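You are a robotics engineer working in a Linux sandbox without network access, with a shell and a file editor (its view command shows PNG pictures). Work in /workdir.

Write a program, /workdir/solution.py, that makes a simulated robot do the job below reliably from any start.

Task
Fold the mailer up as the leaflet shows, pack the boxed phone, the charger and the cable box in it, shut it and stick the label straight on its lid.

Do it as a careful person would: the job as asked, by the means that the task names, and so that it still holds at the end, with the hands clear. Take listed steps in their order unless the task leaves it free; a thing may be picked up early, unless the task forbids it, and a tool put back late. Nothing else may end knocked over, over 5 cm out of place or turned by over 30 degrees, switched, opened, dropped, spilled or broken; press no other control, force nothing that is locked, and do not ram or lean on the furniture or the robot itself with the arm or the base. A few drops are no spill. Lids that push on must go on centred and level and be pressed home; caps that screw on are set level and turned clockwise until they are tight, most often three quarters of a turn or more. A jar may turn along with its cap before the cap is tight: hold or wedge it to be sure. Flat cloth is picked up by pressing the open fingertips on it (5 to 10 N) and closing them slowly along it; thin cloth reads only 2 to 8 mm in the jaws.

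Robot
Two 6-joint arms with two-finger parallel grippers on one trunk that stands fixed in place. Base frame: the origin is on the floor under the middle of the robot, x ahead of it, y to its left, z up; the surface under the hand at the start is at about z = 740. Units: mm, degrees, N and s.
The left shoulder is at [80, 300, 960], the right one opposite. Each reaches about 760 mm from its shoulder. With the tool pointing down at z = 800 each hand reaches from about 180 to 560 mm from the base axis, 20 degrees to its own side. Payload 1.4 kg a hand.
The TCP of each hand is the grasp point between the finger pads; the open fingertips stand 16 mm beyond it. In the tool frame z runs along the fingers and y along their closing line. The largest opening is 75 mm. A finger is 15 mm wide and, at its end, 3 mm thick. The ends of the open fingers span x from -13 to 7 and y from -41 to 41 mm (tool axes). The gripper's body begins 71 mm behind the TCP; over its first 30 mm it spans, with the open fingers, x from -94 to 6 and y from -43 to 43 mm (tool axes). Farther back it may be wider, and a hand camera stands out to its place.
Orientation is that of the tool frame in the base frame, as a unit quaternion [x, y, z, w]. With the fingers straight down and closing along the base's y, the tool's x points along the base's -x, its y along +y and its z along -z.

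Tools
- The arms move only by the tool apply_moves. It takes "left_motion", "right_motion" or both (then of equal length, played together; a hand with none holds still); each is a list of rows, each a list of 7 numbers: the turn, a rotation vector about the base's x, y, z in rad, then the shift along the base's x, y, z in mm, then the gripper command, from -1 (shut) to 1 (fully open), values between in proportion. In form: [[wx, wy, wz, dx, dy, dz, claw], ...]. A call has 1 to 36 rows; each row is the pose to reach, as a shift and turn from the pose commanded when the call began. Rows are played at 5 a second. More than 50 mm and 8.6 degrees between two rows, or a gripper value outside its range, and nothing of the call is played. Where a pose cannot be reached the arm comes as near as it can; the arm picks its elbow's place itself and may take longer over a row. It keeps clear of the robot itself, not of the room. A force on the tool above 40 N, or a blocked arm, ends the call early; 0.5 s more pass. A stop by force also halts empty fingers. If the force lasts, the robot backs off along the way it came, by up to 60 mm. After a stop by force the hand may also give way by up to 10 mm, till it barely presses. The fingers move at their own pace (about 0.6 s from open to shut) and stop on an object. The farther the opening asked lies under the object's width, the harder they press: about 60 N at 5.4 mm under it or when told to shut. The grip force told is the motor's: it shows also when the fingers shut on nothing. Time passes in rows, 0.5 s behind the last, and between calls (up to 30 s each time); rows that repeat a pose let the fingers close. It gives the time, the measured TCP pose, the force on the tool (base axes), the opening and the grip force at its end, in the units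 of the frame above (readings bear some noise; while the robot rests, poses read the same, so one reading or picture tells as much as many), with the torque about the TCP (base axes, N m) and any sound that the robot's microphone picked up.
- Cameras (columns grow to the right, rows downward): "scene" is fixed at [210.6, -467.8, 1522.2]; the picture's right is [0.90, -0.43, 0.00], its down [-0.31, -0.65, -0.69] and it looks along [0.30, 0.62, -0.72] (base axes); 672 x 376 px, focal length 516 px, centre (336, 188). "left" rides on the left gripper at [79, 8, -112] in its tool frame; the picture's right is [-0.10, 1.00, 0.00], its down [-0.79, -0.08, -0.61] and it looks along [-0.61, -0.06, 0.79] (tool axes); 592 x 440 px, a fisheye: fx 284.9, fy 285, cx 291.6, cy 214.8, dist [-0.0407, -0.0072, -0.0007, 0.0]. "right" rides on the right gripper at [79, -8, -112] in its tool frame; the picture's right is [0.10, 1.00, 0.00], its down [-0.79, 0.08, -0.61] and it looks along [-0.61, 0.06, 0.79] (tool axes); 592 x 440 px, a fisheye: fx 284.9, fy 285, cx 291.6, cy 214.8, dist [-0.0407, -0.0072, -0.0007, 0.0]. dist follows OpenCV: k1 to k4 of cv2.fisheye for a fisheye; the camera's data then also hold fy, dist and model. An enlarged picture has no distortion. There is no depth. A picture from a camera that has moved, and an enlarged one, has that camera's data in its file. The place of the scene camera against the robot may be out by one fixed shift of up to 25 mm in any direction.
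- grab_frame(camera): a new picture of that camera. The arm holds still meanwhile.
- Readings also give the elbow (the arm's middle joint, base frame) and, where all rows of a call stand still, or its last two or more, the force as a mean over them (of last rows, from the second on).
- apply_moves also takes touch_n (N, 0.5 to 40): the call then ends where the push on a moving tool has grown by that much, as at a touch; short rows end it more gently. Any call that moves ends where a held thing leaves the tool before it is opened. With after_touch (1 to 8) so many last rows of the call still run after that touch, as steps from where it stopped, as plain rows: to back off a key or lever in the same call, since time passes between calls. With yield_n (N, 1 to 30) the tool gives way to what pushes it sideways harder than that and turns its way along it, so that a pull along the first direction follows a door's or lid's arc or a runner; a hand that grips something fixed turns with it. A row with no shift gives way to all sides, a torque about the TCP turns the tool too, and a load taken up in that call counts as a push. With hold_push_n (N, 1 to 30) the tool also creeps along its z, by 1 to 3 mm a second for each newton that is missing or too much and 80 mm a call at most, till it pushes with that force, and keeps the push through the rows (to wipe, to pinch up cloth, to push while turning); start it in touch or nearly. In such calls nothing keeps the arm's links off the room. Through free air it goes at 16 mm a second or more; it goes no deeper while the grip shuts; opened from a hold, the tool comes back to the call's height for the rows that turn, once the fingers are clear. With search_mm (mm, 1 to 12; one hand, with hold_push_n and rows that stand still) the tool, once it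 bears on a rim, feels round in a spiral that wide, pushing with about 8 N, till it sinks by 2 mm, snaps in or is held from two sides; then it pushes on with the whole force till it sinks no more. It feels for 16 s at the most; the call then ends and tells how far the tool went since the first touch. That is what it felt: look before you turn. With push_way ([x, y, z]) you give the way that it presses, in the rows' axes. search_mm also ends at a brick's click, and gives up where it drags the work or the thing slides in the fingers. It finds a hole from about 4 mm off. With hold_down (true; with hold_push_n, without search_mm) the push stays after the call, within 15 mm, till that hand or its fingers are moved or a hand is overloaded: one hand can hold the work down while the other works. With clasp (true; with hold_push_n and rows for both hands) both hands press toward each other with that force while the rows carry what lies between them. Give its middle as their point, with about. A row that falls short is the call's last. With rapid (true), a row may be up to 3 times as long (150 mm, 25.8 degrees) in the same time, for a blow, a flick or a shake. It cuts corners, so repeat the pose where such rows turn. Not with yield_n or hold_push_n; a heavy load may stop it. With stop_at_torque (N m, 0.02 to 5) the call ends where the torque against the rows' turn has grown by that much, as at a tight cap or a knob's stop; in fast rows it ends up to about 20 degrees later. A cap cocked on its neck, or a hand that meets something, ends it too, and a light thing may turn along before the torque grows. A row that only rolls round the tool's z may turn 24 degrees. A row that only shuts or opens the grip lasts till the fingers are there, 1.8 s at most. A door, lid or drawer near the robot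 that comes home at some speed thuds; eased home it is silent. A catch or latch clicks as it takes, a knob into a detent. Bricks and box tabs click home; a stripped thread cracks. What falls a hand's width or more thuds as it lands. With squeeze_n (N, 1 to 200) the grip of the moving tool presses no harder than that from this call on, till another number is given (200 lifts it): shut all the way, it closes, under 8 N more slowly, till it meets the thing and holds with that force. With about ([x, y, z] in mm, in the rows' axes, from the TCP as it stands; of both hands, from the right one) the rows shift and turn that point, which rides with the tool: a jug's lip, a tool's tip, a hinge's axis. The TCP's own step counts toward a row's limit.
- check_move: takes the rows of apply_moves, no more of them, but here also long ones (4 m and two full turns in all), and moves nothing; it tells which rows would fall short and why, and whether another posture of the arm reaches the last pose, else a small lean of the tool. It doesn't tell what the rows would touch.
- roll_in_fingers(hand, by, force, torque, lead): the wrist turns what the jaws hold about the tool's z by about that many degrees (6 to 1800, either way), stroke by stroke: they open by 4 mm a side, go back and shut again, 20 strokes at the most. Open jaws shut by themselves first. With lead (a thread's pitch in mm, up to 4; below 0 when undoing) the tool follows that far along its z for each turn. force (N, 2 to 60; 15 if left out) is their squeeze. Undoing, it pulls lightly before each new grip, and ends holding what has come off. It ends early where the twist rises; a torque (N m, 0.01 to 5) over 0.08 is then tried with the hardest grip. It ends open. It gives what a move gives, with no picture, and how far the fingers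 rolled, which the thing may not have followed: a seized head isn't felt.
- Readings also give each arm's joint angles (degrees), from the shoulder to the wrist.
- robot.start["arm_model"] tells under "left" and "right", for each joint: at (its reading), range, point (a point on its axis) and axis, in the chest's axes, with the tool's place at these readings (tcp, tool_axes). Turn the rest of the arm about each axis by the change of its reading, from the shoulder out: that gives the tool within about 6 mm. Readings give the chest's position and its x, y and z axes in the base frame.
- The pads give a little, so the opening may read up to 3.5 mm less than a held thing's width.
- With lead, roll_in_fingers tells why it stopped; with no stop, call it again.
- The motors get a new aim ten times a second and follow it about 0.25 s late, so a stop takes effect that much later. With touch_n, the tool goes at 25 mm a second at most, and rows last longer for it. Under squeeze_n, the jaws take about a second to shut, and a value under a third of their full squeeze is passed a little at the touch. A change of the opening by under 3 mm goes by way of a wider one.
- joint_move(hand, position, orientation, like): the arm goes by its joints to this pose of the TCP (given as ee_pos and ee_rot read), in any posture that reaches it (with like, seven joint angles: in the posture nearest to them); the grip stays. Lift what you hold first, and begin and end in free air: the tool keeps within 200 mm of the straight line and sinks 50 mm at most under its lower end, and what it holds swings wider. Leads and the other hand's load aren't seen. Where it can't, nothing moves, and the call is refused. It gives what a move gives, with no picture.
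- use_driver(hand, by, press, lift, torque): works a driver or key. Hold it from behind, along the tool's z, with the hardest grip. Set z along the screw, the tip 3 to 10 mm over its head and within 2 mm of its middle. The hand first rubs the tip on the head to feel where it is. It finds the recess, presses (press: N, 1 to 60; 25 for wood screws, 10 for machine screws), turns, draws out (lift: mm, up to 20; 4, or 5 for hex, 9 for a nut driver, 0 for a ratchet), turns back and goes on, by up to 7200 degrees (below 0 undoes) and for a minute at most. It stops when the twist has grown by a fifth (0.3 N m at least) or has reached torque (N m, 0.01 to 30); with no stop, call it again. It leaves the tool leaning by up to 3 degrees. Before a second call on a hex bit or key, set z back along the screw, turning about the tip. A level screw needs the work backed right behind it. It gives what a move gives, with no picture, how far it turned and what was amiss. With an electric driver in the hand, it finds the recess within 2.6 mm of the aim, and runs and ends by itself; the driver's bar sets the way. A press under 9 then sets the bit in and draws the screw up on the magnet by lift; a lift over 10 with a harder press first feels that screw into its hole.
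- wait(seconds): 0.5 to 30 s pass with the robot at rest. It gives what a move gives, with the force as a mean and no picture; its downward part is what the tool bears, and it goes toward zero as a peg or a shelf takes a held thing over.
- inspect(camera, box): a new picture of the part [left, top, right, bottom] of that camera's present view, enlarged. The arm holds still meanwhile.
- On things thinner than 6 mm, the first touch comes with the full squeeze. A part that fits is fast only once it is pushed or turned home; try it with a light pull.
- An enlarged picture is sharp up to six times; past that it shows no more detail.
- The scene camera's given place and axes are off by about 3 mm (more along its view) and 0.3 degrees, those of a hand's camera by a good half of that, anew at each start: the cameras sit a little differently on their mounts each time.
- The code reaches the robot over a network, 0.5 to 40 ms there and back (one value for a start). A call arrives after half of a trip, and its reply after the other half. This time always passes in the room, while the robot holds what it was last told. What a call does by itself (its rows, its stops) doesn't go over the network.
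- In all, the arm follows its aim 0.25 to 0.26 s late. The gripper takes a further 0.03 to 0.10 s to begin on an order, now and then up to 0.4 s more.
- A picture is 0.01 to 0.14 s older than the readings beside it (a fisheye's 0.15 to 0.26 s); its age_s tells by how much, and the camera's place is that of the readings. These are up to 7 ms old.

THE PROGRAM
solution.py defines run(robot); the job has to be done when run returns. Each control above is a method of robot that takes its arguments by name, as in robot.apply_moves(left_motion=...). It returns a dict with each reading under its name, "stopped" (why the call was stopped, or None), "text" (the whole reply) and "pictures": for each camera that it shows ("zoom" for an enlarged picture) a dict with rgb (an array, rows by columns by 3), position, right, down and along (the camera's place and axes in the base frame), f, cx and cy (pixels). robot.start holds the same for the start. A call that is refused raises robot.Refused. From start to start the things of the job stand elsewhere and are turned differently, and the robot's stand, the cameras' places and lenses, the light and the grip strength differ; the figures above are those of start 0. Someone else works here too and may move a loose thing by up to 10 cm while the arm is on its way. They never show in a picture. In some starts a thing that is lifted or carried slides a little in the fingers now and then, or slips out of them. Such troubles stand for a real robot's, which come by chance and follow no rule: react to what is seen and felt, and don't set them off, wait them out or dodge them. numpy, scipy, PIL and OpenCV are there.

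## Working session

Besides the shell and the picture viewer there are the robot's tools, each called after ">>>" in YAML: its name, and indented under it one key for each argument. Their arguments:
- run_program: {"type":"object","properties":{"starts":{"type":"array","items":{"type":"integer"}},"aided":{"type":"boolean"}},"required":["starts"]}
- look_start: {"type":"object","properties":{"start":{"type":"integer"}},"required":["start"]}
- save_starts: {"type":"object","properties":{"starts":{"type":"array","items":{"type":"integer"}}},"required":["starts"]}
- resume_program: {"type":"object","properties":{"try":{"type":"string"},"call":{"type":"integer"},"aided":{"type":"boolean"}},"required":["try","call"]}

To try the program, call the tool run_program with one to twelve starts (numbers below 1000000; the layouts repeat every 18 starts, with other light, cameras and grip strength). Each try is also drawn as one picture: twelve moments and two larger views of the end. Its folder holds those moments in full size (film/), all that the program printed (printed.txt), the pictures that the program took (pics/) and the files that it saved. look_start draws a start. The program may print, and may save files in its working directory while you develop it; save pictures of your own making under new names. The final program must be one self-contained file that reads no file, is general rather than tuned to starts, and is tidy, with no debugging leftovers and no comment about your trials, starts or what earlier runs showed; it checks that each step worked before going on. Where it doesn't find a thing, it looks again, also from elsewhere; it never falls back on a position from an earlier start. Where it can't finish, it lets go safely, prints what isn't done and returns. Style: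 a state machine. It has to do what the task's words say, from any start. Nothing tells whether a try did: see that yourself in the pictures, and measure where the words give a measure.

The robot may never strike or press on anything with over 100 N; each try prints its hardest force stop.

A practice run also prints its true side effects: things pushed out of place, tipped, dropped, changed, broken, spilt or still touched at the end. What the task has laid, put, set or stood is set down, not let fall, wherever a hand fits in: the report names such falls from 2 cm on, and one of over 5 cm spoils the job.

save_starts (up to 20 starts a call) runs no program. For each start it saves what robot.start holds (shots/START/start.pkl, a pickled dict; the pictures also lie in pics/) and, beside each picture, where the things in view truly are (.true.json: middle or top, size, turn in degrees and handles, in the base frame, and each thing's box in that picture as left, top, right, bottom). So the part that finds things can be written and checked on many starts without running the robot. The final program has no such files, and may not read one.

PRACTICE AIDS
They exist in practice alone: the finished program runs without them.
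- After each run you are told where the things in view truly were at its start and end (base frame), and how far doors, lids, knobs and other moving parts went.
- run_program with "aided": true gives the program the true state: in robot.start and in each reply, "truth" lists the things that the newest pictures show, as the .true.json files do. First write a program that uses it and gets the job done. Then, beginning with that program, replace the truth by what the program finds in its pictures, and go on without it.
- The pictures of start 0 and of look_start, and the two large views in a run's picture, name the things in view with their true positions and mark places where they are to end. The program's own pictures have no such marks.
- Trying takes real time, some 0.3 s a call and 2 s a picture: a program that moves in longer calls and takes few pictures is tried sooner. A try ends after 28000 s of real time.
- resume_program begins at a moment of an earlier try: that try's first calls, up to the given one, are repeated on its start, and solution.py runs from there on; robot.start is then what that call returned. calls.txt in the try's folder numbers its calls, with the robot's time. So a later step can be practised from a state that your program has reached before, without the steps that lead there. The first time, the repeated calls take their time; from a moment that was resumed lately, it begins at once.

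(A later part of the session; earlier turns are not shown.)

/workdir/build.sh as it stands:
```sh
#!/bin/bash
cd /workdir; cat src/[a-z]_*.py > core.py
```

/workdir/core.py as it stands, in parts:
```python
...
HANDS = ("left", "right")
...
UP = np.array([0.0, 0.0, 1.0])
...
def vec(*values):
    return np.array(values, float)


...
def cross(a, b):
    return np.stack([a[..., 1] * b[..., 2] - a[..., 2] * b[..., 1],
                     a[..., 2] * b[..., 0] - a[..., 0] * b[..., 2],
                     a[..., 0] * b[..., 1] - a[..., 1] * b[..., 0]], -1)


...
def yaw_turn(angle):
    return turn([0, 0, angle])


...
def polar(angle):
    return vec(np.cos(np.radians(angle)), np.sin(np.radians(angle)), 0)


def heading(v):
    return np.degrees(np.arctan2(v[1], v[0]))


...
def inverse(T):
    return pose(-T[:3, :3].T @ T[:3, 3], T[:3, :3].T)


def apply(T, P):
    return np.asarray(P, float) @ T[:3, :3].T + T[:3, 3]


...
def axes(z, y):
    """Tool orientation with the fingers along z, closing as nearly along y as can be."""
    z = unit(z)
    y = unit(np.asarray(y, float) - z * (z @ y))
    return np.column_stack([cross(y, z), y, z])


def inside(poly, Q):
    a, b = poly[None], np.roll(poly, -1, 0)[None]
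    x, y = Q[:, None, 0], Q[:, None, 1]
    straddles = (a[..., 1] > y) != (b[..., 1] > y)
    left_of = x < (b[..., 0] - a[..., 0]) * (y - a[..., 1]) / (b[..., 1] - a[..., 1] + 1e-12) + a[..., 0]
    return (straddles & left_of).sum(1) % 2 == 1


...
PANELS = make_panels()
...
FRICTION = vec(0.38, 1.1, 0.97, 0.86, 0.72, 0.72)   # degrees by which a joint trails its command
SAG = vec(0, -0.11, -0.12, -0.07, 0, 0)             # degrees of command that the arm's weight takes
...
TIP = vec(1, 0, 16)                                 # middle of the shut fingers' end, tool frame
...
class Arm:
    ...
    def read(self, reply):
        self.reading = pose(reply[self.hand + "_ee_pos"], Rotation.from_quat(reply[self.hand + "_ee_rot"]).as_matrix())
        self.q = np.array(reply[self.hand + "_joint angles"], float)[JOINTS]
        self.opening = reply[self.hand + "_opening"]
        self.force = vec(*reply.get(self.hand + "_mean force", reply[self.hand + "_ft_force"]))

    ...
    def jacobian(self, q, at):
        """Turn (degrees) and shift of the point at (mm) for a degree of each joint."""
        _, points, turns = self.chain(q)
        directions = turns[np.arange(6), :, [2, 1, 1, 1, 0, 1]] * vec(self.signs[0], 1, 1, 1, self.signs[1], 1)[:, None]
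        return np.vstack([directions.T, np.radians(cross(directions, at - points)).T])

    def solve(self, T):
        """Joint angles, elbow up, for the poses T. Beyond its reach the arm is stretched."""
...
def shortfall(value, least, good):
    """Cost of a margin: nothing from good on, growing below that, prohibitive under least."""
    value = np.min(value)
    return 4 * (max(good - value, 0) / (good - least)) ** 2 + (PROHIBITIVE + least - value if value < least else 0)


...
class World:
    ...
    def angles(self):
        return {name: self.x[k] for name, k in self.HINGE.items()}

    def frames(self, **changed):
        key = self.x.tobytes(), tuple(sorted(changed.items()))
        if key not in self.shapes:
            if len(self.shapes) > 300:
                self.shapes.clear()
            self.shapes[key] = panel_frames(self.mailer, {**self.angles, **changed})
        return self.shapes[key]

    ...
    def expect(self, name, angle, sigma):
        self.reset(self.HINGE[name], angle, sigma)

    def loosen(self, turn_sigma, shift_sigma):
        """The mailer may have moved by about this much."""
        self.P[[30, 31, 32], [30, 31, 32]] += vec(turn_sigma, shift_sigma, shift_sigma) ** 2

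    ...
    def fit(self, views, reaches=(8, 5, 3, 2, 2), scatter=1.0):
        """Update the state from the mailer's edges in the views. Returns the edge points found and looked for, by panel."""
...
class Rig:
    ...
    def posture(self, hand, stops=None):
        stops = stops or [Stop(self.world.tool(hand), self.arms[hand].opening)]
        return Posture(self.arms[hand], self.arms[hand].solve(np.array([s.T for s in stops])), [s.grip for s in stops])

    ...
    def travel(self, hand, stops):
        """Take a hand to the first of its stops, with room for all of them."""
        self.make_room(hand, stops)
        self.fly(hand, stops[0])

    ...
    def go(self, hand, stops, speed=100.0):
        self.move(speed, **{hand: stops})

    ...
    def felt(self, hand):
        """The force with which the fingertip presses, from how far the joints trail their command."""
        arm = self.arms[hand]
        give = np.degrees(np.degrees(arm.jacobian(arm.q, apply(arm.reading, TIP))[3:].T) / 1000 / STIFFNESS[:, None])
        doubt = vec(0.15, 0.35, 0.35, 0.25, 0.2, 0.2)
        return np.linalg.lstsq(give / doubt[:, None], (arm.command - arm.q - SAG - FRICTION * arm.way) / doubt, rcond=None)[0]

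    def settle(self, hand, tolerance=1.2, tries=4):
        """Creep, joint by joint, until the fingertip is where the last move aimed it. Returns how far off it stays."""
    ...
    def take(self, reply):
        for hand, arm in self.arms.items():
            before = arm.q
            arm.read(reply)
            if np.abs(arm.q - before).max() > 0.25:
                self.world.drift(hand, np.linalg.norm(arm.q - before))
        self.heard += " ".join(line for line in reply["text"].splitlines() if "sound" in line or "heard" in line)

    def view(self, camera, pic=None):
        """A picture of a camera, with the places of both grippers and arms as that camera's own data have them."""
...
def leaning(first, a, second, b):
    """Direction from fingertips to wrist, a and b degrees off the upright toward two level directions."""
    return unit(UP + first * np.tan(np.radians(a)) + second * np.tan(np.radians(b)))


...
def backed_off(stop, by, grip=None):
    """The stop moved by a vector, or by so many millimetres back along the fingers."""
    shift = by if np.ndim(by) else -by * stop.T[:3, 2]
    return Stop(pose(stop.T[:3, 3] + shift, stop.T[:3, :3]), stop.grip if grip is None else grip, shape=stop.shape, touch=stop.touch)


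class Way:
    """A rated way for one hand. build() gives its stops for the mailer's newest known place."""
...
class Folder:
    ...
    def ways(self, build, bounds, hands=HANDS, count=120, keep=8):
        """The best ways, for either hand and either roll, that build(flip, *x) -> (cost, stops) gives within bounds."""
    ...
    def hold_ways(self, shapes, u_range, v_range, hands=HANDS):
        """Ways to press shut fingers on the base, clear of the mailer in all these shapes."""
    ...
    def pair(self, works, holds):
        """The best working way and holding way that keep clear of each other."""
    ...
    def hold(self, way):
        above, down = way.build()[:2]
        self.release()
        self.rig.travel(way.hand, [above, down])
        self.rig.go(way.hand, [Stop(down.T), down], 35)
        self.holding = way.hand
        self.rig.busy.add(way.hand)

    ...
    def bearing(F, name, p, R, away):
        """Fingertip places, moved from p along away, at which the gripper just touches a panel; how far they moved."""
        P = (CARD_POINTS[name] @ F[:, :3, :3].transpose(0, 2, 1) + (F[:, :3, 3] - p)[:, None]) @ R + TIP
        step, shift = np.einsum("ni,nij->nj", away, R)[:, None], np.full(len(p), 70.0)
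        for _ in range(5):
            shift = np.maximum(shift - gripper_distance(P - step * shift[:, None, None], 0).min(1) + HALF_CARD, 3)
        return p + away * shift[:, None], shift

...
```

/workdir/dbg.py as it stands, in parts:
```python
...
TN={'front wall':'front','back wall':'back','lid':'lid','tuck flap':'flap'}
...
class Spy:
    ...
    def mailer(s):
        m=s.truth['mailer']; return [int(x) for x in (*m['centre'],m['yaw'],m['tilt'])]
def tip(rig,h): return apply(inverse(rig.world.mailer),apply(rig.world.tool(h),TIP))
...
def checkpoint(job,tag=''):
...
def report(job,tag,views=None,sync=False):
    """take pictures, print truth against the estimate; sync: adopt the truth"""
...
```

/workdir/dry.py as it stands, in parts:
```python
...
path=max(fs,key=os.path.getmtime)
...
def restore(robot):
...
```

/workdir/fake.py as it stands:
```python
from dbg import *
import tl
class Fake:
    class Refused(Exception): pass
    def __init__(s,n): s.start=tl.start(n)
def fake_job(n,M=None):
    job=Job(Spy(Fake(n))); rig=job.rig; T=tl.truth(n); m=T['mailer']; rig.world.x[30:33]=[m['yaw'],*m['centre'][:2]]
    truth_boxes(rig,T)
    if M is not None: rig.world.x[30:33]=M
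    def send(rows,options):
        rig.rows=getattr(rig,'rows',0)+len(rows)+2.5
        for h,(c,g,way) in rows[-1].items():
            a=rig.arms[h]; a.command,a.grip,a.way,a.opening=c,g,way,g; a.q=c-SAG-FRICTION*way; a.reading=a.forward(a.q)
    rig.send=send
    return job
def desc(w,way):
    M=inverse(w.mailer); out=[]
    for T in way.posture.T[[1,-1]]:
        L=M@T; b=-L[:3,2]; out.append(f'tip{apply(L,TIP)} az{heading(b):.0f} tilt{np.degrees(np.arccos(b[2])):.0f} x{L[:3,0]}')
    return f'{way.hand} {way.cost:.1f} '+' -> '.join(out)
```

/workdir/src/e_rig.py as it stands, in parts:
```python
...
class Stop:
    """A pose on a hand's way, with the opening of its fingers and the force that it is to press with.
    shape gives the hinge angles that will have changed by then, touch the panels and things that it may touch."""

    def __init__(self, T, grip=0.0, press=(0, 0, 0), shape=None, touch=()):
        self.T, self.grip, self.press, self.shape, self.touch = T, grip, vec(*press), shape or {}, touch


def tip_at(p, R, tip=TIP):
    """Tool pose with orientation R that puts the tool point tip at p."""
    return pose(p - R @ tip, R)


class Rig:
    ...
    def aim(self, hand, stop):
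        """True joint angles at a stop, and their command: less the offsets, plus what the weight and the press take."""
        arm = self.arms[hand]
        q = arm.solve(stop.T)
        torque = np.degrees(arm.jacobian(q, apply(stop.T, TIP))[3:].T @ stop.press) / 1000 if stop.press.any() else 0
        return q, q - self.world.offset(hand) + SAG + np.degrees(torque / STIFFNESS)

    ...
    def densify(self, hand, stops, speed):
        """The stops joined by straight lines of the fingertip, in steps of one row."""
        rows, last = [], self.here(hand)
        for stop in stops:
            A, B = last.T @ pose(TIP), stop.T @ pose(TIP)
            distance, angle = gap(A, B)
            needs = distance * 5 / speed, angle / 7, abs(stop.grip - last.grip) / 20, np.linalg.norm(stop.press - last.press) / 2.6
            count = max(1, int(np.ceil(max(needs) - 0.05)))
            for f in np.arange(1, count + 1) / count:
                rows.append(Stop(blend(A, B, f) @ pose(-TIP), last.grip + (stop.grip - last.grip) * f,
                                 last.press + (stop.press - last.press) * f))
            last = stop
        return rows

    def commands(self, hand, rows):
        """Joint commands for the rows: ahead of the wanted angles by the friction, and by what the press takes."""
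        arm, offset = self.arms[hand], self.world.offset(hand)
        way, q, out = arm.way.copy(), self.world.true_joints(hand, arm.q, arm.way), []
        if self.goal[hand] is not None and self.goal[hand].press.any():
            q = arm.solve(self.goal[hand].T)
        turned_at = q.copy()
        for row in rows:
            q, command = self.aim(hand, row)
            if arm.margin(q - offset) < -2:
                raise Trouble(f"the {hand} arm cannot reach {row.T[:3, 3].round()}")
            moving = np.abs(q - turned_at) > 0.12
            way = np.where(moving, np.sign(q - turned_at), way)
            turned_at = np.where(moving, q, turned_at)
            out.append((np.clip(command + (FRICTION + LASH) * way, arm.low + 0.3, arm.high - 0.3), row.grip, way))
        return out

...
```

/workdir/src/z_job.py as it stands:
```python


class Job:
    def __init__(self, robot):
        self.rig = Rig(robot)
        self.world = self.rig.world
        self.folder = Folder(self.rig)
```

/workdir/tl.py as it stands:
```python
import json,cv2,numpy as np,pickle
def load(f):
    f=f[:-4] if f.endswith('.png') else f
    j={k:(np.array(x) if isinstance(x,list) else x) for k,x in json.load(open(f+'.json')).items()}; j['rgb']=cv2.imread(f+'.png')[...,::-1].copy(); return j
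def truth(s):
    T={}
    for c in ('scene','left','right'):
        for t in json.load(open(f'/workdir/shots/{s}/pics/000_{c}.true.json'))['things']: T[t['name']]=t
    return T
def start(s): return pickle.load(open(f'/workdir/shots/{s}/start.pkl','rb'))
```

```bash
cd /workdir
python - <<'E'
p='src/e_rig.py'; s=open(p).read()
s=s.replace('''    """A pose on a hand's way, with the opening of its fingers and the force that it is to press with.
    shape gives the hinge angles that will have changed by then, touch the panels and things that it may touch."""

    def __init__(self, T, grip=0.0, press=(0, 0, 0), shape=None, touch=()):
        self.T, self.grip, self.press, self.shape, self.touch = T, grip, vec(*press), shape or {}, touch
''','''    """A pose on a hand's way, with the opening of its fingers and the force and torque (N mm) at their tip.
    shape gives the hinge angles that will have changed by then, touch the panels and things that it may touch."""

    def __init__(self, T, grip=0.0, press=(0, 0, 0), shape=None, touch=(), torque=(0, 0, 0)):
        self.T, self.grip, self.shape, self.touch = T, grip, shape or {}, touch
        self.press, self.torque = vec(*press), vec(*torque)

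    @property
    def load(self):
        """What the press and the torque do, in N m, over a radian of turn and a degree's worth of shift."""
        return np.concatenate([self.torque, np.degrees(self.press)]) / 1000
''')
s=s.replace('''        torque = np.degrees(arm.jacobian(q, apply(stop.T, TIP))[3:].T @ stop.press) / 1000 if stop.press.any() else 0
''','''        torque = stop.load @ arm.jacobian(q, apply(stop.T, TIP)) if stop.load.any() else 0
''')
s=s.replace('''last.press + (stop.press - last.press) * f))''','''last.press + (stop.press - last.press) * f, torque=last.torque + (stop.torque - last.torque) * f))''')
s=s.replace('self.goal[hand].press.any()','self.goal[hand].load.any()')
open(p,'w').write(s)
E
cat > src/h_swing.py <<'E'

def crease_set(fold):
    """The angle at which a fresh crease comes to rest after it has been folded so far."""
    return max(0.0, min(0.62 * (fold - 16), 0.555 * (fold - 11)))


def crease_moment(name, angle, rest):
    """N mm that it takes to fold a crease, resting at rest, to angle."""
    return CREASE_STIFFNESS * CREASE_LENGTH[name.rstrip("LR")] * (angle - max(rest, crease_set(angle)))


CREASE_STIFFNESS = 0.107                            # N mm a degree, for each mm of crease
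CREASE_LENGTH = {"front": 186, "back": 186, "lid": 170, "flap": 161, "front ear": 54, "back ear": 54, "wing": 102,
                 "outer": 117, "top": 109, "inner": 109}
PAD = np.array([(x, 0, 16 - depth) for x in (-5, 1, 7) for depth in range(1, 50, 4)], float)


def pinching(at, bearing, flip):
    """Pose, on the flat blank, of a tool that pinches the card with its fingertips at at and its wrist toward bearing."""
    return tip_at(vec(*at, 0), axes(-polar(bearing), flip * UP))


def covered(G, name):
    """The points of the pads that lie on a panel pinched from G."""
    P = apply(G, PAD)
    return P[inside(PANELS[name]["poly"], P[:, :2])]


class Swinger(Folder):
    def swing_ways(self, wall, end, goal, hands=HANDS, count=150):
        """Ways to pinch a wall's ear and swing the wall by it, as far toward the angle goal as can be."""
        world, ear = self.world, f"{wall} ear{end}"
        s, t = PANELS[ear]["out"][0], PANELS[wall]["out"][1]
        first, bent = world.angles[wall], world.angles[ear]

        def build(flip, along, up, slant, opening, fork, middle, last_bend, last):
            G = pinching((s * (93 + along), t * (57.5 + up)), heading((s * polar(slant)[0], t * polar(slant)[1])), flip)
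            M, pads = world.mailer, covered(G, ear)
            fork, hinge = bent + fork, apply(M, PANELS[wall]["hinge"])
            T = world.frames(**{ear: fork})[ear] @ G
            stops = [backed_off(Stop(T, opening), 45), Stop(T, opening)]
            bends = [fork, middle, last_bend] if last < 92 else [fork, min(middle, 30), min(last_bend, 0)]
            knots = [first, (first + min(last, 100)) / 2, min(last, 100)]
            for angle in np.linspace(first, last, 6):
                shape = {wall: angle, ear: np.interp(angle, knots, bends)}
                T = world.frames(**shape)[ear] @ G
                moment = crease_moment(wall, angle, first)
                press, centre = -UP * moment / 90, apply(M, (s * 90, t * (57.5 - 90), 0))
                stops.append(Stop(T, 0, press, shape, (ear,), cross(centre - apply(T, TIP), press)))
            lever = np.ptp(pads[:, 1]) if len(pads) else 0
            cost = shortfall(lever - moment / 55, 0, 14) + shortfall(len(pads), 12, 24) + (goal - last) / 4
            lowest = apply(stops[1].T, [(x, y * (opening / 2 + 2), 16) for x in (-5, 7) for y in (1, -1)])[:, 2].min()
            return cost + shortfall(lowest - world.table, 1, 5), stops
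        bounds = [(2, 35), (5, 45), (-20, 85), (16, 50), (-12, 15), (0, 70), (-18, 70), (min(first + 25, goal), goal)]
        return self.ways(build, bounds, hands, count)
E
sed -i 's/self.folder = Folder(self.rig)/self.folder = Swinger(self.rig)/' src/z_job.py; ./build.sh
cat > t1.py <<'E'
from fake import *
import sys
def show(w,way,wall,ear):
    st=way.build(); G=inverse(w.frames(**st[2].shape)[ear])@st[2].T; p=apply(G,TIP); b=-G[:3,2]
    lag=np.abs([job.rig.aim(way.hand,s)[1]-job.rig.aim(way.hand,s)[0] for s in st]).max(0)
    return f"{way.hand} c={way.cost:.1f} along {abs(p[0])-93:.0f} up {abs(p[1])-57.5:.0f} psi {np.degrees(np.arctan2(b[1]*np.sign(p[1]),abs(b[0]))):.0f} heel{'up' if -G[1,0]*np.sign(p[1])>0 else 'dn'} g{st[0].grip:.0f} "+' '.join(f"{s.shape[wall]:.0f}/{s.shape[ear]:.0f}" for s in st[2::2]+st[-1:])+f" lag{lag.round()}"
for M in ((-91,359,-2),(-70,340,0),(-110,340,0),(-90,300,0)):
  job=fake_job(10,M); rig=job.rig; w=rig.world; f=job.folder; print(M)
  for k in ('phone','charger','cable'): del rig.boxes[k]
  for wall in ('front','back'):
    for first,bent in ((0,35),(35,30),(60,20)):
      for end,h in (('L','left'),('R','right')):
        ear=wall+' ear'+end; w.x[34:]=0; w.expect(wall,first,1); w.expect(ear,bent,1); t=time.time()
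        W=f.swing_ways(wall,end,142,(h,)); print(' ',wall,first,show(w,W[0],wall,ear) if W else h+' none',round(time.time()-t,1))
E
timeout 550 python t1.py
```

```text
(-91, 359, -2)
  front 0 left c=31.7 along 26 up 32 psi -13 heeldn g27 0/50 12/65 24/70 30/70 lag[0. 1. 0. 2. 2. 1.] 1.4
  front 0 right c=34.0 along 34 up 30 psi 2 heeldn g40 0/47 13/56 26/61 32/63 lag[0. 1. 0. 1. 3. 1.] 1.1
  front 35 left c=16.9 along 29 up 18 psi 41 heeldn g38 35/40 55/48 74/56 84/60 lag[0. 2. 1. 5. 6. 2.] 1.0
  front 35 right c=19.1 along 22 up 25 psi 34 heeldn g31 35/41 52/59 69/63 77/62 lag[0. 2. 1. 4. 5. 2.] 1.1
  front 60 left c=1.2 along 15 up 17 psi 47 heelup g41 60/22 92/2 123/-18 139/-18 lag[0. 4. 2. 7. 9. 3.] 2.4
  front 60 right c=2.9 along 13 up 19 psi 49 heelup g26 60/24 89/16 118/0 133/0 lag[0. 4. 2. 5. 8. 3.] 2.2
  back 0 left c=24.1 along 27 up 21 psi 7 heelup g18 0/36 23/40 46/58 57/69 lag[0. 1. 1. 4. 4. 3.] 1.4
  back 0 right c=35.0 along 22 up 21 psi -1 heelup g41 0/50 10/55 20/49 25/45 lag[0. 1. 0. 1. 3. 3.] 1.1
  back 35 left c=18.4 along 27 up 27 psi 27 heelup g37 35/44 51/53 68/49 76/45 lag[0. 2. 1. 4. 4. 3.] 1.5
  back 35 right c=20.0 along 29 up 5 psi 37 heelup g45 35/45 55/64 74/64 84/61 lag[0. 2. 1. 6. 2. 2.] 1.3
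  back 60 left c=7.8 along 11 up 31 psi 47 heeldn g36 60/11 90/-9 120/-18 135/-18 lag[ 0.  3.  1.  5. 12.  7.] 2.0
  back 60 right none 1.4
(-70, 340, 0)
  front 0 left none 1.1
  front 0 right c=30.4 along 35 up 29 psi 21 heeldn g50 0/47 15/60 30/57 38/52 lag[0. 1. 1. 2. 4. 1.] 1.3
  front 35 left none 1.1
  front 35 right c=14.7 along 23 up 24 psi 51 heeldn g32 35/35 60/31 84/3 97/-14 lag[ 0.  3.  1.  4. 12.  4.] 1.2
  front 60 left c=18.8 along 20 up 37 psi 38 heeldn g41 60/35 71/40 82/50 88/56 lag[0. 1. 0. 1. 4. 1.] 1.1
  front 60 right c=5.3 along 25 up 9 psi 84 heeldn g34 60/19 88/12 115/-17 129/-17 lag[0. 4. 2. 4. 6. 4.] 2.1
  back 0 left c=23.9 along 19 up 35 psi 12 heelup g20 0/43 24/41 48/50 60/56 lag[0. 1. 1. 6. 4. 3.] 1.4
  back 0 right c=30.8 along 23 up 38 psi -0 heelup g42 0/45 18/49 36/49 45/49 lag[0. 1. 0. 3. 3. 3.] 1.2
  back 35 left c=16.9 along 30 up 21 psi 30 heelup g35 35/40 55/51 74/56 84/58 lag[0. 2. 1. 8. 3. 3.] 1.6
  back 35 right c=17.8 along 23 up 25 psi 27 heelup g36 35/45 52/46 69/54 78/60 lag[0. 2. 1. 4. 3. 3.] 1.1
  back 60 left c=18.0 along 30 up 31 psi 33 heelup g50 60/18 74/28 88/1 95/-18 lag[0. 1. 1. 2. 8. 3.] 1.7
  back 60 right c=21.5 along 16 up 30 psi 56 heeldn g40 60/24 70/22 81/13 86/7 lag[0. 1. 0. 4. 5. 2.] 1.3
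(-110, 340, 0)
  front 0 left c=22.0 along 34 up 8 psi 29 heeldn g49 0/49 26/30 52/43 64/55 lag[0. 2. 1. 4. 6. 1.] 1.3
  front 0 right none 1.2
  front 35 left c=3.5 along 18 up 20 psi 49 heeldn g36 35/28 73/8 111/-18 130/-18 lag[ 0.  3.  1.  4. 12.  7.] 1.3
  front 35 right none 1.1
  front 60 left c=2.2 along 18 up 15 psi 57 heeldn g38 60/9 90/6 121/-15 136/-15 lag[ 0.  4.  1.  5. 11.  7.] 2.1
  front 60 right none 1.1
  back 0 left c=28.2 along 28 up 28 psi -16 heelup g17 0/42 17/33 34/54 43/70 lag[0. 1. 1. 3. 3. 3.] 1.3
  back 0 right c=29.1 along 24 up 29 psi -20 heelup g33 0/44 12/65 25/67 31/64 lag[0. 1. 1. 4. 1. 2.] 1.2
  back 35 left c=20.5 along 4 up 38 psi 22 heelup g23 35/44 51/58 67/46 75/36 lag[0. 2. 1. 1. 5. 4.] 1.3
  back 35 right c=19.2 along 27 up 10 psi 36 heelup g45 35/39 54/64 74/63 83/58 lag[0. 2. 1. 7. 2. 2.] 1.5
  back 60 left c=10.7 along 15 up 33 psi 49 heeldn g30 60/22 82/13 103/0 114/0 lag[ 0.  2.  1.  5. 11.  5.] 1.6
  back 60 right c=19.2 along 24 up 39 psi 28 heelup g48 60/34 72/28 85/11 91/0 lag[0. 1. 0. 2. 5. 3.] 1.8
(-90, 300, 0)
  front 0 left none 1.1
  front 0 right none 1.1
  front 35 left none 1.1
  front 35 right none 1.1
  front 60 left c=17.8 along 35 up 9 psi 54 heeldn g24 60/34 77/31 95/8 103/0 lag[0. 2. 1. 4. 9. 4.] 1.2
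  front 60 right c=20.1 along 31 up 26 psi 44 heeldn g30 60/35 77/31 94/10 102/0 lag[ 0.  2.  1.  4. 10.  4.] 1.2
  back 0 left c=22.6 along 18 up 36 psi 11 heelup g19 0/40 27/49 53/51 67/51 lag[0. 1. 1. 5. 4. 3.] 1.4
  back 0 right c=26.9 along 24 up 34 psi 17 heelup g44 0/50 23/46 45/59 57/69 lag[0. 1. 1. 3. 4. 3.] 1.1
  back 35 left c=16.3 along 20 up 33 psi 29 heelup g46 35/45 56/65 77/50 88/37 lag[0. 2. 1. 6. 4. 4.] 1.5
  back 35 right c=16.3 along 27 up 23 psi 32 heelup g41 35/39 53/57 70/50 79/42 lag[0. 2. 1. 4. 4. 3.] 1.6
  back 60 left c=10.7 along 29 up 22 psi 54 heeldn g33 60/9 84/7 108/0 120/0 lag[ 0.  2.  1.  4. 11.  6.] 2.0
  back 60 right c=20.1 along 29 up 36 psi 33 heelup g35 60/14 75/6 91/2 98/0 lag[0. 1. 1. 2. 8. 3.] 1.5
```

```bash
cd /workdir && cat > solution.py <<'E'
import sys; sys.path.insert(0,'/workdir')
from dbg import *
from fake import desc
def run(robot):
    job,resumed=restore(robot); rig=job.rig; w=rig.world; f=job.folder; robot=rig.robot
    h='left'; A=rig.arms[h]; f.HOLD_FORCE=18; ear='back earL'; TN='mailer left back ear'
    H=f.hold_ways([{}],(-10,20),(20,45),('right',))
    def ang(): return robot.fresh.get(TN,{}).get('now',0)
    def st(t): print(t,ang(),robot.fresh.get('mailer back wall',{}).get('now',0),tip(rig,h),(rig.felt(h)@w.mailer[:3,:3]),*robot.mailer()[::3])
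    M=w.mailer; out=M[:3,:3]@vec(-1,0,0)
    R=axes(-leaning(out,5,-M[:3,1],3),out); R=R if R[:,0]@M[:3,1]>0 else R@yaw_turn(180)
    pt=vec(1,np.sign(R[:,1]@out)*-1.8,16)
    def S(u,z,fo=0,fz=0): return Stop(tip_at(apply(w.mailer,(-u,81,z-1)),R,pt),0,press=-fo*out-fz*UP)
    wk=Way(h,lambda:[S(146,0,5),S(100,55,5)],rig.posture(h,[S(146,0),S(100,55)]),0)
    c,_,b=f.pair([wk],H); print(c,desc(w,b)); f.hold(b)
    rig.travel(h,[S(154,18)]); w.loosen(1,3); w.fit([rig.view(h)]); report(job,'a')
    rig.go(h,[S(151,5)],60); rig.settle(h,1.5,3)
    rig.go(h,[S(151,-1),S(151,-1,0,4)],30); rig.go(h,[S(146.3,-1,5,4)],30); st('pushed')
    def E(a):
        P=crease_moment(ear,a,0)/53; N=max(5,1.9*P); c,s=polar(a)[:2]
        return S(93+53.3*c,53.3*s,N*c+P*s,N*s-P*c)
    for a in (15,30,45,55,65,75,85):
        rig.go(h,[E(a-5),E(a)],40); st(a)
        if ang()<a-30: break
    rig.go(h,[Stop(rig.goal[h].T),S(140,70)],60); st('away')
    report(job,'b',sync=True); checkpoint(job,'ear')
    fl=1 if (w.frames()[ear]@pinching((-110,81),180,1))[:3,0]@M[:3,1]<0 else -1
    G=pinching((-115,81),180,fl)
    def P(a,g=0): return Stop(w.frames(**{ear:a})[ear]@G,g,touch=(ear,))
    a0=max(ang(),25)+8
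    rig.travel(h,[backed_off(P(a0,30),45)]); rig.go(h,[P(a0,30)],60); rig.go(h,[P(a0)]); st('pinched')
    for a,t in ((90,0),(90,0),(90,0),(90,5),(90,10),(90,30),(90,30),(40,0),(40,10),(90,0)):
        rig.go(h,[P(a)],60); b=ang()
        if t: rig.take(robot.wait(seconds=t))
        lag=(A.command-A.q-SAG-FRICTION*A.way)[3:]; b2=ang()
        rig.go(h,[P(60,56)],60); print(a,t,b,b2,'lag',lag,'rest',ang()); rig.go(h,[P(60)],60)
    checkpoint(job,'ear2')
E
python dry.py 025_start10 10 2>&1 | cut -c1-150 | grep -v " 359 -91" | head -30
```

```text
0.5504997182207749 right 0.6 tip[ 6.5 22.7  3.2] az24 tilt17 x[-0.5 -0.8  0.3] -> tip[ 6.5 22.7  3.2] az24 tilt17 x[-0.5 -0.8  0.3]
Traceback (most recent call last):
  File "/workdir/dry.py", line 27, in <module>
    import runpy; runpy.run_path('solution.py')['run'](None); print('dry ok',time.process_time())
                  ~~~~~~~~~~~~~~~~~~~~~~~~~~~~~~~~~~~~^^^^^^
  File "solution.py", line 15, in run
    c,_,b=f.pair([wk],H); print(c,desc(w,b)); f.hold(b)
                                              ~~~~~~^^^
  File "/workdir/core.py", line 1184, in hold
    self.rig.travel(way.hand, [above, down])
    ~~~~~~~~~~~~~~~^^^^^^^^^^^^^^^^^^^^^^^^^
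  File "/workdir/core.py", line 915, in travel
    self.fly(hand, stops[0])
    ~~~~~~~~^^^^^^^^^^^^^^^^
  File "/workdir/core.py", line 952, in fly
    self.follow({hand: [Stop(T, stop.grip) for T in arm.forward(q)]})
    ~~~~~~~~~~~^^^^^^^^^^^^^^^^^^^^^^^^^^^^^^^^^^^^^^^^^^^^^^^^^^^^^^
  File "/workdir/core.py", line 996, in follow
    plans = {hand: self.commands(hand, rows[hand]) for hand in rows}
                   ~~~~~~~~~~~~~^^^^^^^^^^^^^^^^^^
  File "/workdir/core.py", line 975, in commands
    if self.goal[hand] is not None and self.goal[hand].load.any():
                                       ^^^^^^^^^^^^^^^^^^^^
  File "/workdir/core.py", line 841, in load
    return np.concatenate([self.torque, np.degrees(self.press)]) / 1000
                           ^^^^^^^^^^^
AttributeError: 'Stop' object has no attribute 'torque'
```

```bash
cd /workdir && echo "Stop.torque=np.zeros(3)" >> dbg.py && python dry.py 025_start10 10 2>&1 | cut -c1-150 | grep -v " 359 -91" | head -30
```

```text
0.5504997182207749 right 0.6 tip[ 6.5 22.7  3.2] az24 tilt17 x[-0.5 -0.8  0.3] -> tip[ 6.5 22.7  3.2] az24 tilt17 x[-0.5 -0.8  0.3]
Traceback (most recent call last):
  File "/workdir/dry.py", line 27, in <module>
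    import runpy; runpy.run_path('solution.py')['run'](None); print('dry ok',time.process_time())
                  ~~~~~~~~~~~~~~~~~~~~~~~~~~~~~~~~~~~~^^^^^^
  File "solution.py", line 16, in run
    rig.travel(h,[S(154,18)]); w.loosen(1,3); w.fit([rig.view(h)]); report(job,'a')
    ~~~~~~~~~~^^^^^^^^^^^^^^^
  File "/workdir/core.py", line 915, in travel
    self.fly(hand, stops[0])
    ~~~~~~~~^^^^^^^^^^^^^^^^
  File "/workdir/core.py", line 952, in fly
    self.follow({hand: [Stop(T, stop.grip) for T in arm.forward(q)]})
    ~~~~~~~~~~~^^^^^^^^^^^^^^^^^^^^^^^^^^^^^^^^^^^^^^^^^^^^^^^^^^^^^^
  File "/workdir/core.py", line 996, in follow
    plans = {hand: self.commands(hand, rows[hand]) for hand in rows}
                   ~~~~~~~~~~~~~^^^^^^^^^^^^^^^^^^
  File "/workdir/core.py", line 981, in commands
    raise Trouble(f"the {hand} arm cannot reach {row.T[:3, 3].round()}")
core.Trouble: the left arm cannot reach [451. 155. 789.]
```

```bash
cd /workdir && cat > t1.py <<'E'
from fake import *
job=fake_job(10); rig=job.rig; w=rig.world; h='left'; M=w.mailer; out=M[:3,:3]@vec(-1,0,0)
print(rig.arms[h].low,rig.arms[h].high)
for b in (3,12):
  for fl in (1,-1):
    R=axes(-leaning(out,5,-M[:3,1],b),fl*out)
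    for u,z in ((146,0),(100,55)):
        T=tip_at(apply(M,(-u,81,z)),R); print(b,fl,R[:,0],rig.arms[h].solve(T))
E
python t1.py
```

```text
[-148.  -88.    2.  -88.    2. -118.] [173. 118. 175.  88. 178. 118.]
3 1 [-1.   0.  -0.1] [18.8 49.7 85.6 40.3 86.2 17.8]
3 1 [-1.   0.  -0.1] [24.2 47.4 76.  51.9 86.6 23.3]
3 -1 [ 1.  -0.   0.1] [  23.2   35.8  113.5   26.1   86.5 -157.8]
3 -1 [ 1.  -0.   0.1] [  29.7   31.5  104.8   38.6   87.1 -151.4]
12 1 [-1.   0.  -0.2] [20.  42.4 99.  25.6 89.3 18.6]
12 1 [-1.   0.  -0.2] [25.8 39.3 90.  37.8 90.5 24.2]
12 -1 [ 1.  -0.   0.2] [  25.    32.7  123.7   10.7   90.4 -156.6]
12 -1 [ 1.  -0.   0.2] [  31.8   27.1  115.4   24.6   91.9 -149.9]
```

```bash
cd /workdir && sed -i 's/R=R if R\[:,0\]@M\[:3,1\]>0 else/R=R if R[:,0]@M[:3,1]<0 else/' solution.py && python dry.py 025_start10 10 2>&1 | cut -c1-150 | grep -v " 359 -91" | tail -18
```

```text
0.49098936992073633 right 0.5 tip[-10.8  20.    3.3] az31 tilt19 x[-0.9 -0.4  0.3] -> tip[-10.8  20.    3.3] az31 tilt19 x[-0.9 -0.4  0.3]
a
b
90 0 0.0 0.0 lag [-0. -0.  0.] rest 0.0
90 0 0.0 0.0 lag [-0. -0.  0.] rest 0.0
90 0 0.0 0.0 lag [-0. -0.  0.] rest 0.0
90 5 0.0 0.0 lag [-0. -0.  0.] rest 0.0
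90 10 0.0 0.0 lag [-0. -0.  0.] rest 0.0
90 30 0.0 0.0 lag [-0. -0.  0.] rest 0.0
90 30 0.0 0.0 lag [-0. -0.  0.] rest 0.0
40 0 0.0 0.0 lag [ 0.  0. -0.] rest 0.0
40 10 0.0 0.0 lag [ 0.  0. -0.] rest 0.0
90 0 0.0 0.0 lag [-0. -0.  0.] rest 0.0
dry ok 1.316189216
```

>>> resume_program:
  try: "025_start10"
  call: 10
  aided: true

```text
start 10: the program ran to its end; ended at 185 s after 60 calls; force stops 0; side effects: wm box is still touched; wm box left back ear is still touched; picture: runs/033_start10/film.png
truly, at the start (base frame, mm): mailer middle [359.0, -2.0, 741.0], turned -91.0 degrees; boxed phone middle [293.0, 288.0, 750.0], turned -84.0 degrees; mailer inside top [363.0, -2.0, 743.0], turned -91.0 degrees; charger middle [450.0, 286.0, 753.0], turned 91.0 degrees; cable box middle [505.0, 185.0, 749.0], turned 11.0 degrees; label middle [465.0, -295.0, 815.0], turned -103.0 degrees; mailer right outer wall middle [357.0, -128.0, 741.0], turned to -0.0 degrees (shut 90.0, open 0.0); mailer left inner wall middle [363.0, 190.0, 741.0], turned to 0.0 degrees (shut 90.0, open 0.0); mailer right front ear middle [272.0, -118.0, 741.0], turned to -0.0 degrees (shut 90.0, open 0.0); mailer right wall top middle [357.0, -160.0, 741.0], turned to 0.0 degrees (shut 90.0, open 0.0); mailer left wall top middle [362.0, 157.0, 741.0], turned to 0.0 degrees (shut 90.0, open 0.0); mailer front wall middle [273.0, 0.0, 741.0], turned to 0.0 degrees (shut 90.0, open 0.0); mailer right inner wall middle [356.0, -193.0, 741.0], turned to 0.0 degrees (shut 90.0, open 0.0); mailer left outer wall middle [362.0, 124.0, 741.0], turned to -0.0 degrees (shut 90.0, open 0.0); mailer left front ear middle [276.0, 118.0, 741.0], turned to -0.0 degrees (shut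 90.0, open 0.0); mailer right back ear middle [443.0, -121.0, 741.0], turned to 0.0 degrees (shut 90.0, open 0.0)
truly, at the end (base frame, mm): mailer middle [359.0, -1.0, 741.0], turned -91.0 degrees; boxed phone middle [293.0, 288.0, 750.0], turned -84.0 degrees; mailer inside top [363.0, -1.0, 743.0], turned -91.0 degrees; charger middle [450.0, 286.0, 753.0], turned 91.0 degrees; cable box middle [505.0, 185.0, 749.0], turned 11.0 degrees; label middle [465.0, -295.0, 815.0], turned -103.0 degrees; mailer left back ear middle [447.0, 103.0, 764.0], turned to 60.3 degrees (shut 90.0, open 0.0); mailer back wall middle [447.0, -3.0, 742.0], turned to 0.2 degrees (shut 90.0, open 0.0); mailer left lid wing middle [535.0, 102.0, 742.0], turned to 0.1 degrees (shut 90.0, open 0.0); mailer left outer wall middle [362.0, 125.0, 742.0], turned to 0.0 degrees (shut 90.0, open 0.0); mailer left wall top middle [363.0, 158.0, 742.0], turned to -0.0 degrees (shut 90.0, open 0.0); mailer front wall middle [273.0, 1.0, 742.0], turned to 0.0 degrees (shut 90.0, open 0.0); mailer left inner wall middle [363.0, 190.0, 742.0], turned to -0.0 degrees (shut 90.0, open 0.0); mailer right outer wall middle [357.0, -127.0, 742.0], turned to 0.0 degrees (shut 90.0, open 0.0); mailer right back ear middle [443.0, -121.0, 742.0], turned to 0.1 degrees (shut 90.0, open 0.0); mailer lid middle [532.0, -4.0, 742.0], turned to 0.0 degrees (shut 90.0, open 0.0)
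truly, parts that move: mailer right outer wall turns from 90 (shut) to 0 (open) degrees: -0 at the start, -0 to -0 on the way, 0 at the end; mailer left inner wall turns from 90 (shut) to 0 (open) degrees: 0 at the start, 0 to 0 on the way, -0 at the end; mailer right front ear turns from 90 (shut) to 0 (open) degrees: -0 at the start, -0 to -0 on the way, -0 at the end; mailer right wall top turns from 90 (shut) to 0 (open) degrees: 0 at the start, 0 to 0 on the way, -0 at the end; mailer left wall top turns from 90 (shut) to 0 (open) degrees: 0 at the start, 0 to 0 on the way, -0 at the end; mailer front wall turns from 90 (shut) to 0 (open) degrees: 0 at the start, 0 to 0 on the way, 0 at the end; mailer right inner wall turns from 90 (shut) to 0 (open) degrees: 0 at the start, 0 to 0 on the way, 0 at the end; mailer left outer wall turns from 90 (shut) to 0 (open) degrees: -0 at the start, -0 to -0 on the way, 0 at the end
0.49098936992073633 right 0.5 tip[-10.8  20.    3.3] az31 tilt19 x[-0.9 -0.4  0.3] -> tip[-10.8  20.    3.3] az31 tilt19 x[-0.9 -0.4  0.3]
a #16 true:  [359, -1, 741, -91, 0] L[-156.    79.4   16. ] R[-9.6 17.7 -0.6]
pushed -0.0 0.0 [-147.3   82.6   -0.5] [ 4.8 -0.1 -4.9] 359 -91
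15 13.3 0.0 [-145.5   82.7   12. ] [ 4.9 -0.  -0.1] 359 -91
30 33.3 0.0 [-138.4   82.9   28.9] [ 5.2  0.2 -2.1] 359 -91
45 57.9 0.0 [-122.8   83.    44.7] [ 5.   0.5 -4.6] 359 -91
55 93.7 0.0 [-92.6  83.1  53.5] [ 1.8  0.5 -4.1] 359 -91
65 106.0 0.0 [-80.   83.   52.3] [ 0.5  0.2 -3.6] 359 -91
75 115.0 0.0 [-72.4  83.   49.8] [-0.2 -0.1 -4.1] 359 -91
85 126.0 0.0 [-64.   82.8  44.8] [-1.  -0.2 -4. ] 359 -91
away 64.5 0.0 [-139.4   78.6   66.1] [-0.7  0.4  0.6] 359 -91
b #30 true: beL=64 [359, -2, 741, -91, 0] L[-139.4   78.6   66.1] R[-9.9 18.1 -0.3]
== CK ear call 31 t=39 cpu=2
pinched 72.4 0.0 [-100.3   85.1   22.1] [ 0.2 -0.5  0. ] 359 -91
90 0 90.1 90.1 lag [ 0.2 -0.3  0.4] rest 64.5
90 0 89.9 89.9 lag [ 0.9 -0.   0.4] rest 64.5
90 0 89.7 89.7 lag [0.5 0.2 0.5] rest 64.5
90 5 90.0 90.0 lag [ 0.4 -0.2  0.3] rest 64.5
90 10 90.1 90.2 lag [ 0.2 -0.4  0.3] rest 64.5
90 30 89.8 90.3 lag [ 0.3 -0.5  0.2] rest 64.5
90 30 90.0 90.5 lag [ 0.2 -0.7  0.3] rest 64.5
40 0 40.3 40.3 lag [ 0.7 -0.5 -1.2] rest 49.7
40 10 40.3 40.0 lag [ 1.2 -0.2 -1.1] rest 49.7
90 0 89.8 89.8 lag [0.6 0.1 0.5] rest 64.5
== CK ear2 call 70 t=185 cpu=2
```

```bash
cd /workdir
cat > solution.py <<'E'
import sys; sys.path.insert(0,'/workdir')
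from dbg import *
from fake import desc
def run(robot):
    job,resumed=restore(robot); rig=job.rig; w=rig.world; f=job.folder; robot=rig.robot
    h='left'; A=rig.arms[h]; f.HOLD_FORCE=24
    H=f.hold_ways([{}],(15,35),(25,48),('right',))
    def ang(): return robot.fresh.get('mailer front wall',{}).get('now',0)
    def st(t,P=0):
        F=rig.felt(h)@w.mailer[:3,:3]; c,s=polar(ang())[:2]; p=tip(rig,h)
        print(t,'ang',ang(),'ff',round(P,1),p[1:],F[1:],'P,N',vec(F[1]*s+F[2]*c,F[1]*c-F[2]*s),*robot.mailer()[::3])
    M=w.mailer; out=M[:3,:3]@vec(0,-1,0)
    R=axes(-leaning(out,5,-M[:3,0],10),out); R=R if R[:,0]@M[:3,0]<0 else R@yaw_turn(180)
    pt=vec(1,np.sign(R[:,1]@out)*-1.8,16)
    def S(v,z,fo=0,fz=0): return Stop(tip_at(apply(w.mailer,(-45,-v,z-1)),R,pt),0,press=-fo*out-fz*UP)
    def E(a,P,N=11):
        c,s=polar(a)[:2]
        return S(57.5+58.8*c,58.8*s,N*c+P*s,N*s-P*c)
    wk=Way(h,lambda:[E(0,0),E(60,8),E(100,8)],rig.posture(h,[E(0,0),E(60,0),E(110,0)]),0)
    c,_,b=f.pair([wk],H); print(c,desc(w,b)); f.hold(b)
    rig.travel(h,[S(124,18)]); w.loosen(1,3); w.fit([rig.view(h)]); report(job,'a')
    rig.go(h,[S(121,5)],60); rig.settle(h,1.5,3)
    rig.go(h,[S(121,-1),S(121,-1,0,4)],30); rig.go(h,[S(116.3,-1,11,4)],30); st('pushed')
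    p0=tip(rig,h)-vec(0,-116.3,0); P=1.5
    for a in (10,20,30,40,50,60,70,80,90,100):
        P+=0.6
        rig.go(h,[E(a,P)],40); st(a,P)
        p=tip(rig,h)-p0; now=np.degrees(np.arctan2(p[2],-57.5-p[1])); P+=np.clip(0.15*(a-now),-2,2)
        if ang()<a-25: break
    else:
        for t in (5,10,30,30):
            rig.take(robot.wait(seconds=t)); st(f'wait{t}')
    rig.go(h,[Stop(rig.goal[h].T),S(100,80)],60); st('away')
    report(job,'b',sync=True); checkpoint(job,'wall')
E
python dry.py 025_start10 10 2>&1 | cut -c1-150 | grep -v " 359 -91" | tail -18
```

```text
1.2413954389279718 right 0.8 tip[25.9 27.3  2.2] az6 tilt22 x[ 0. -1.  0.] -> tip[25.9 27.3  2.2] az6 tilt22 x[ 0. -1.  0.]
a
b
dry ok 1.187842564
```

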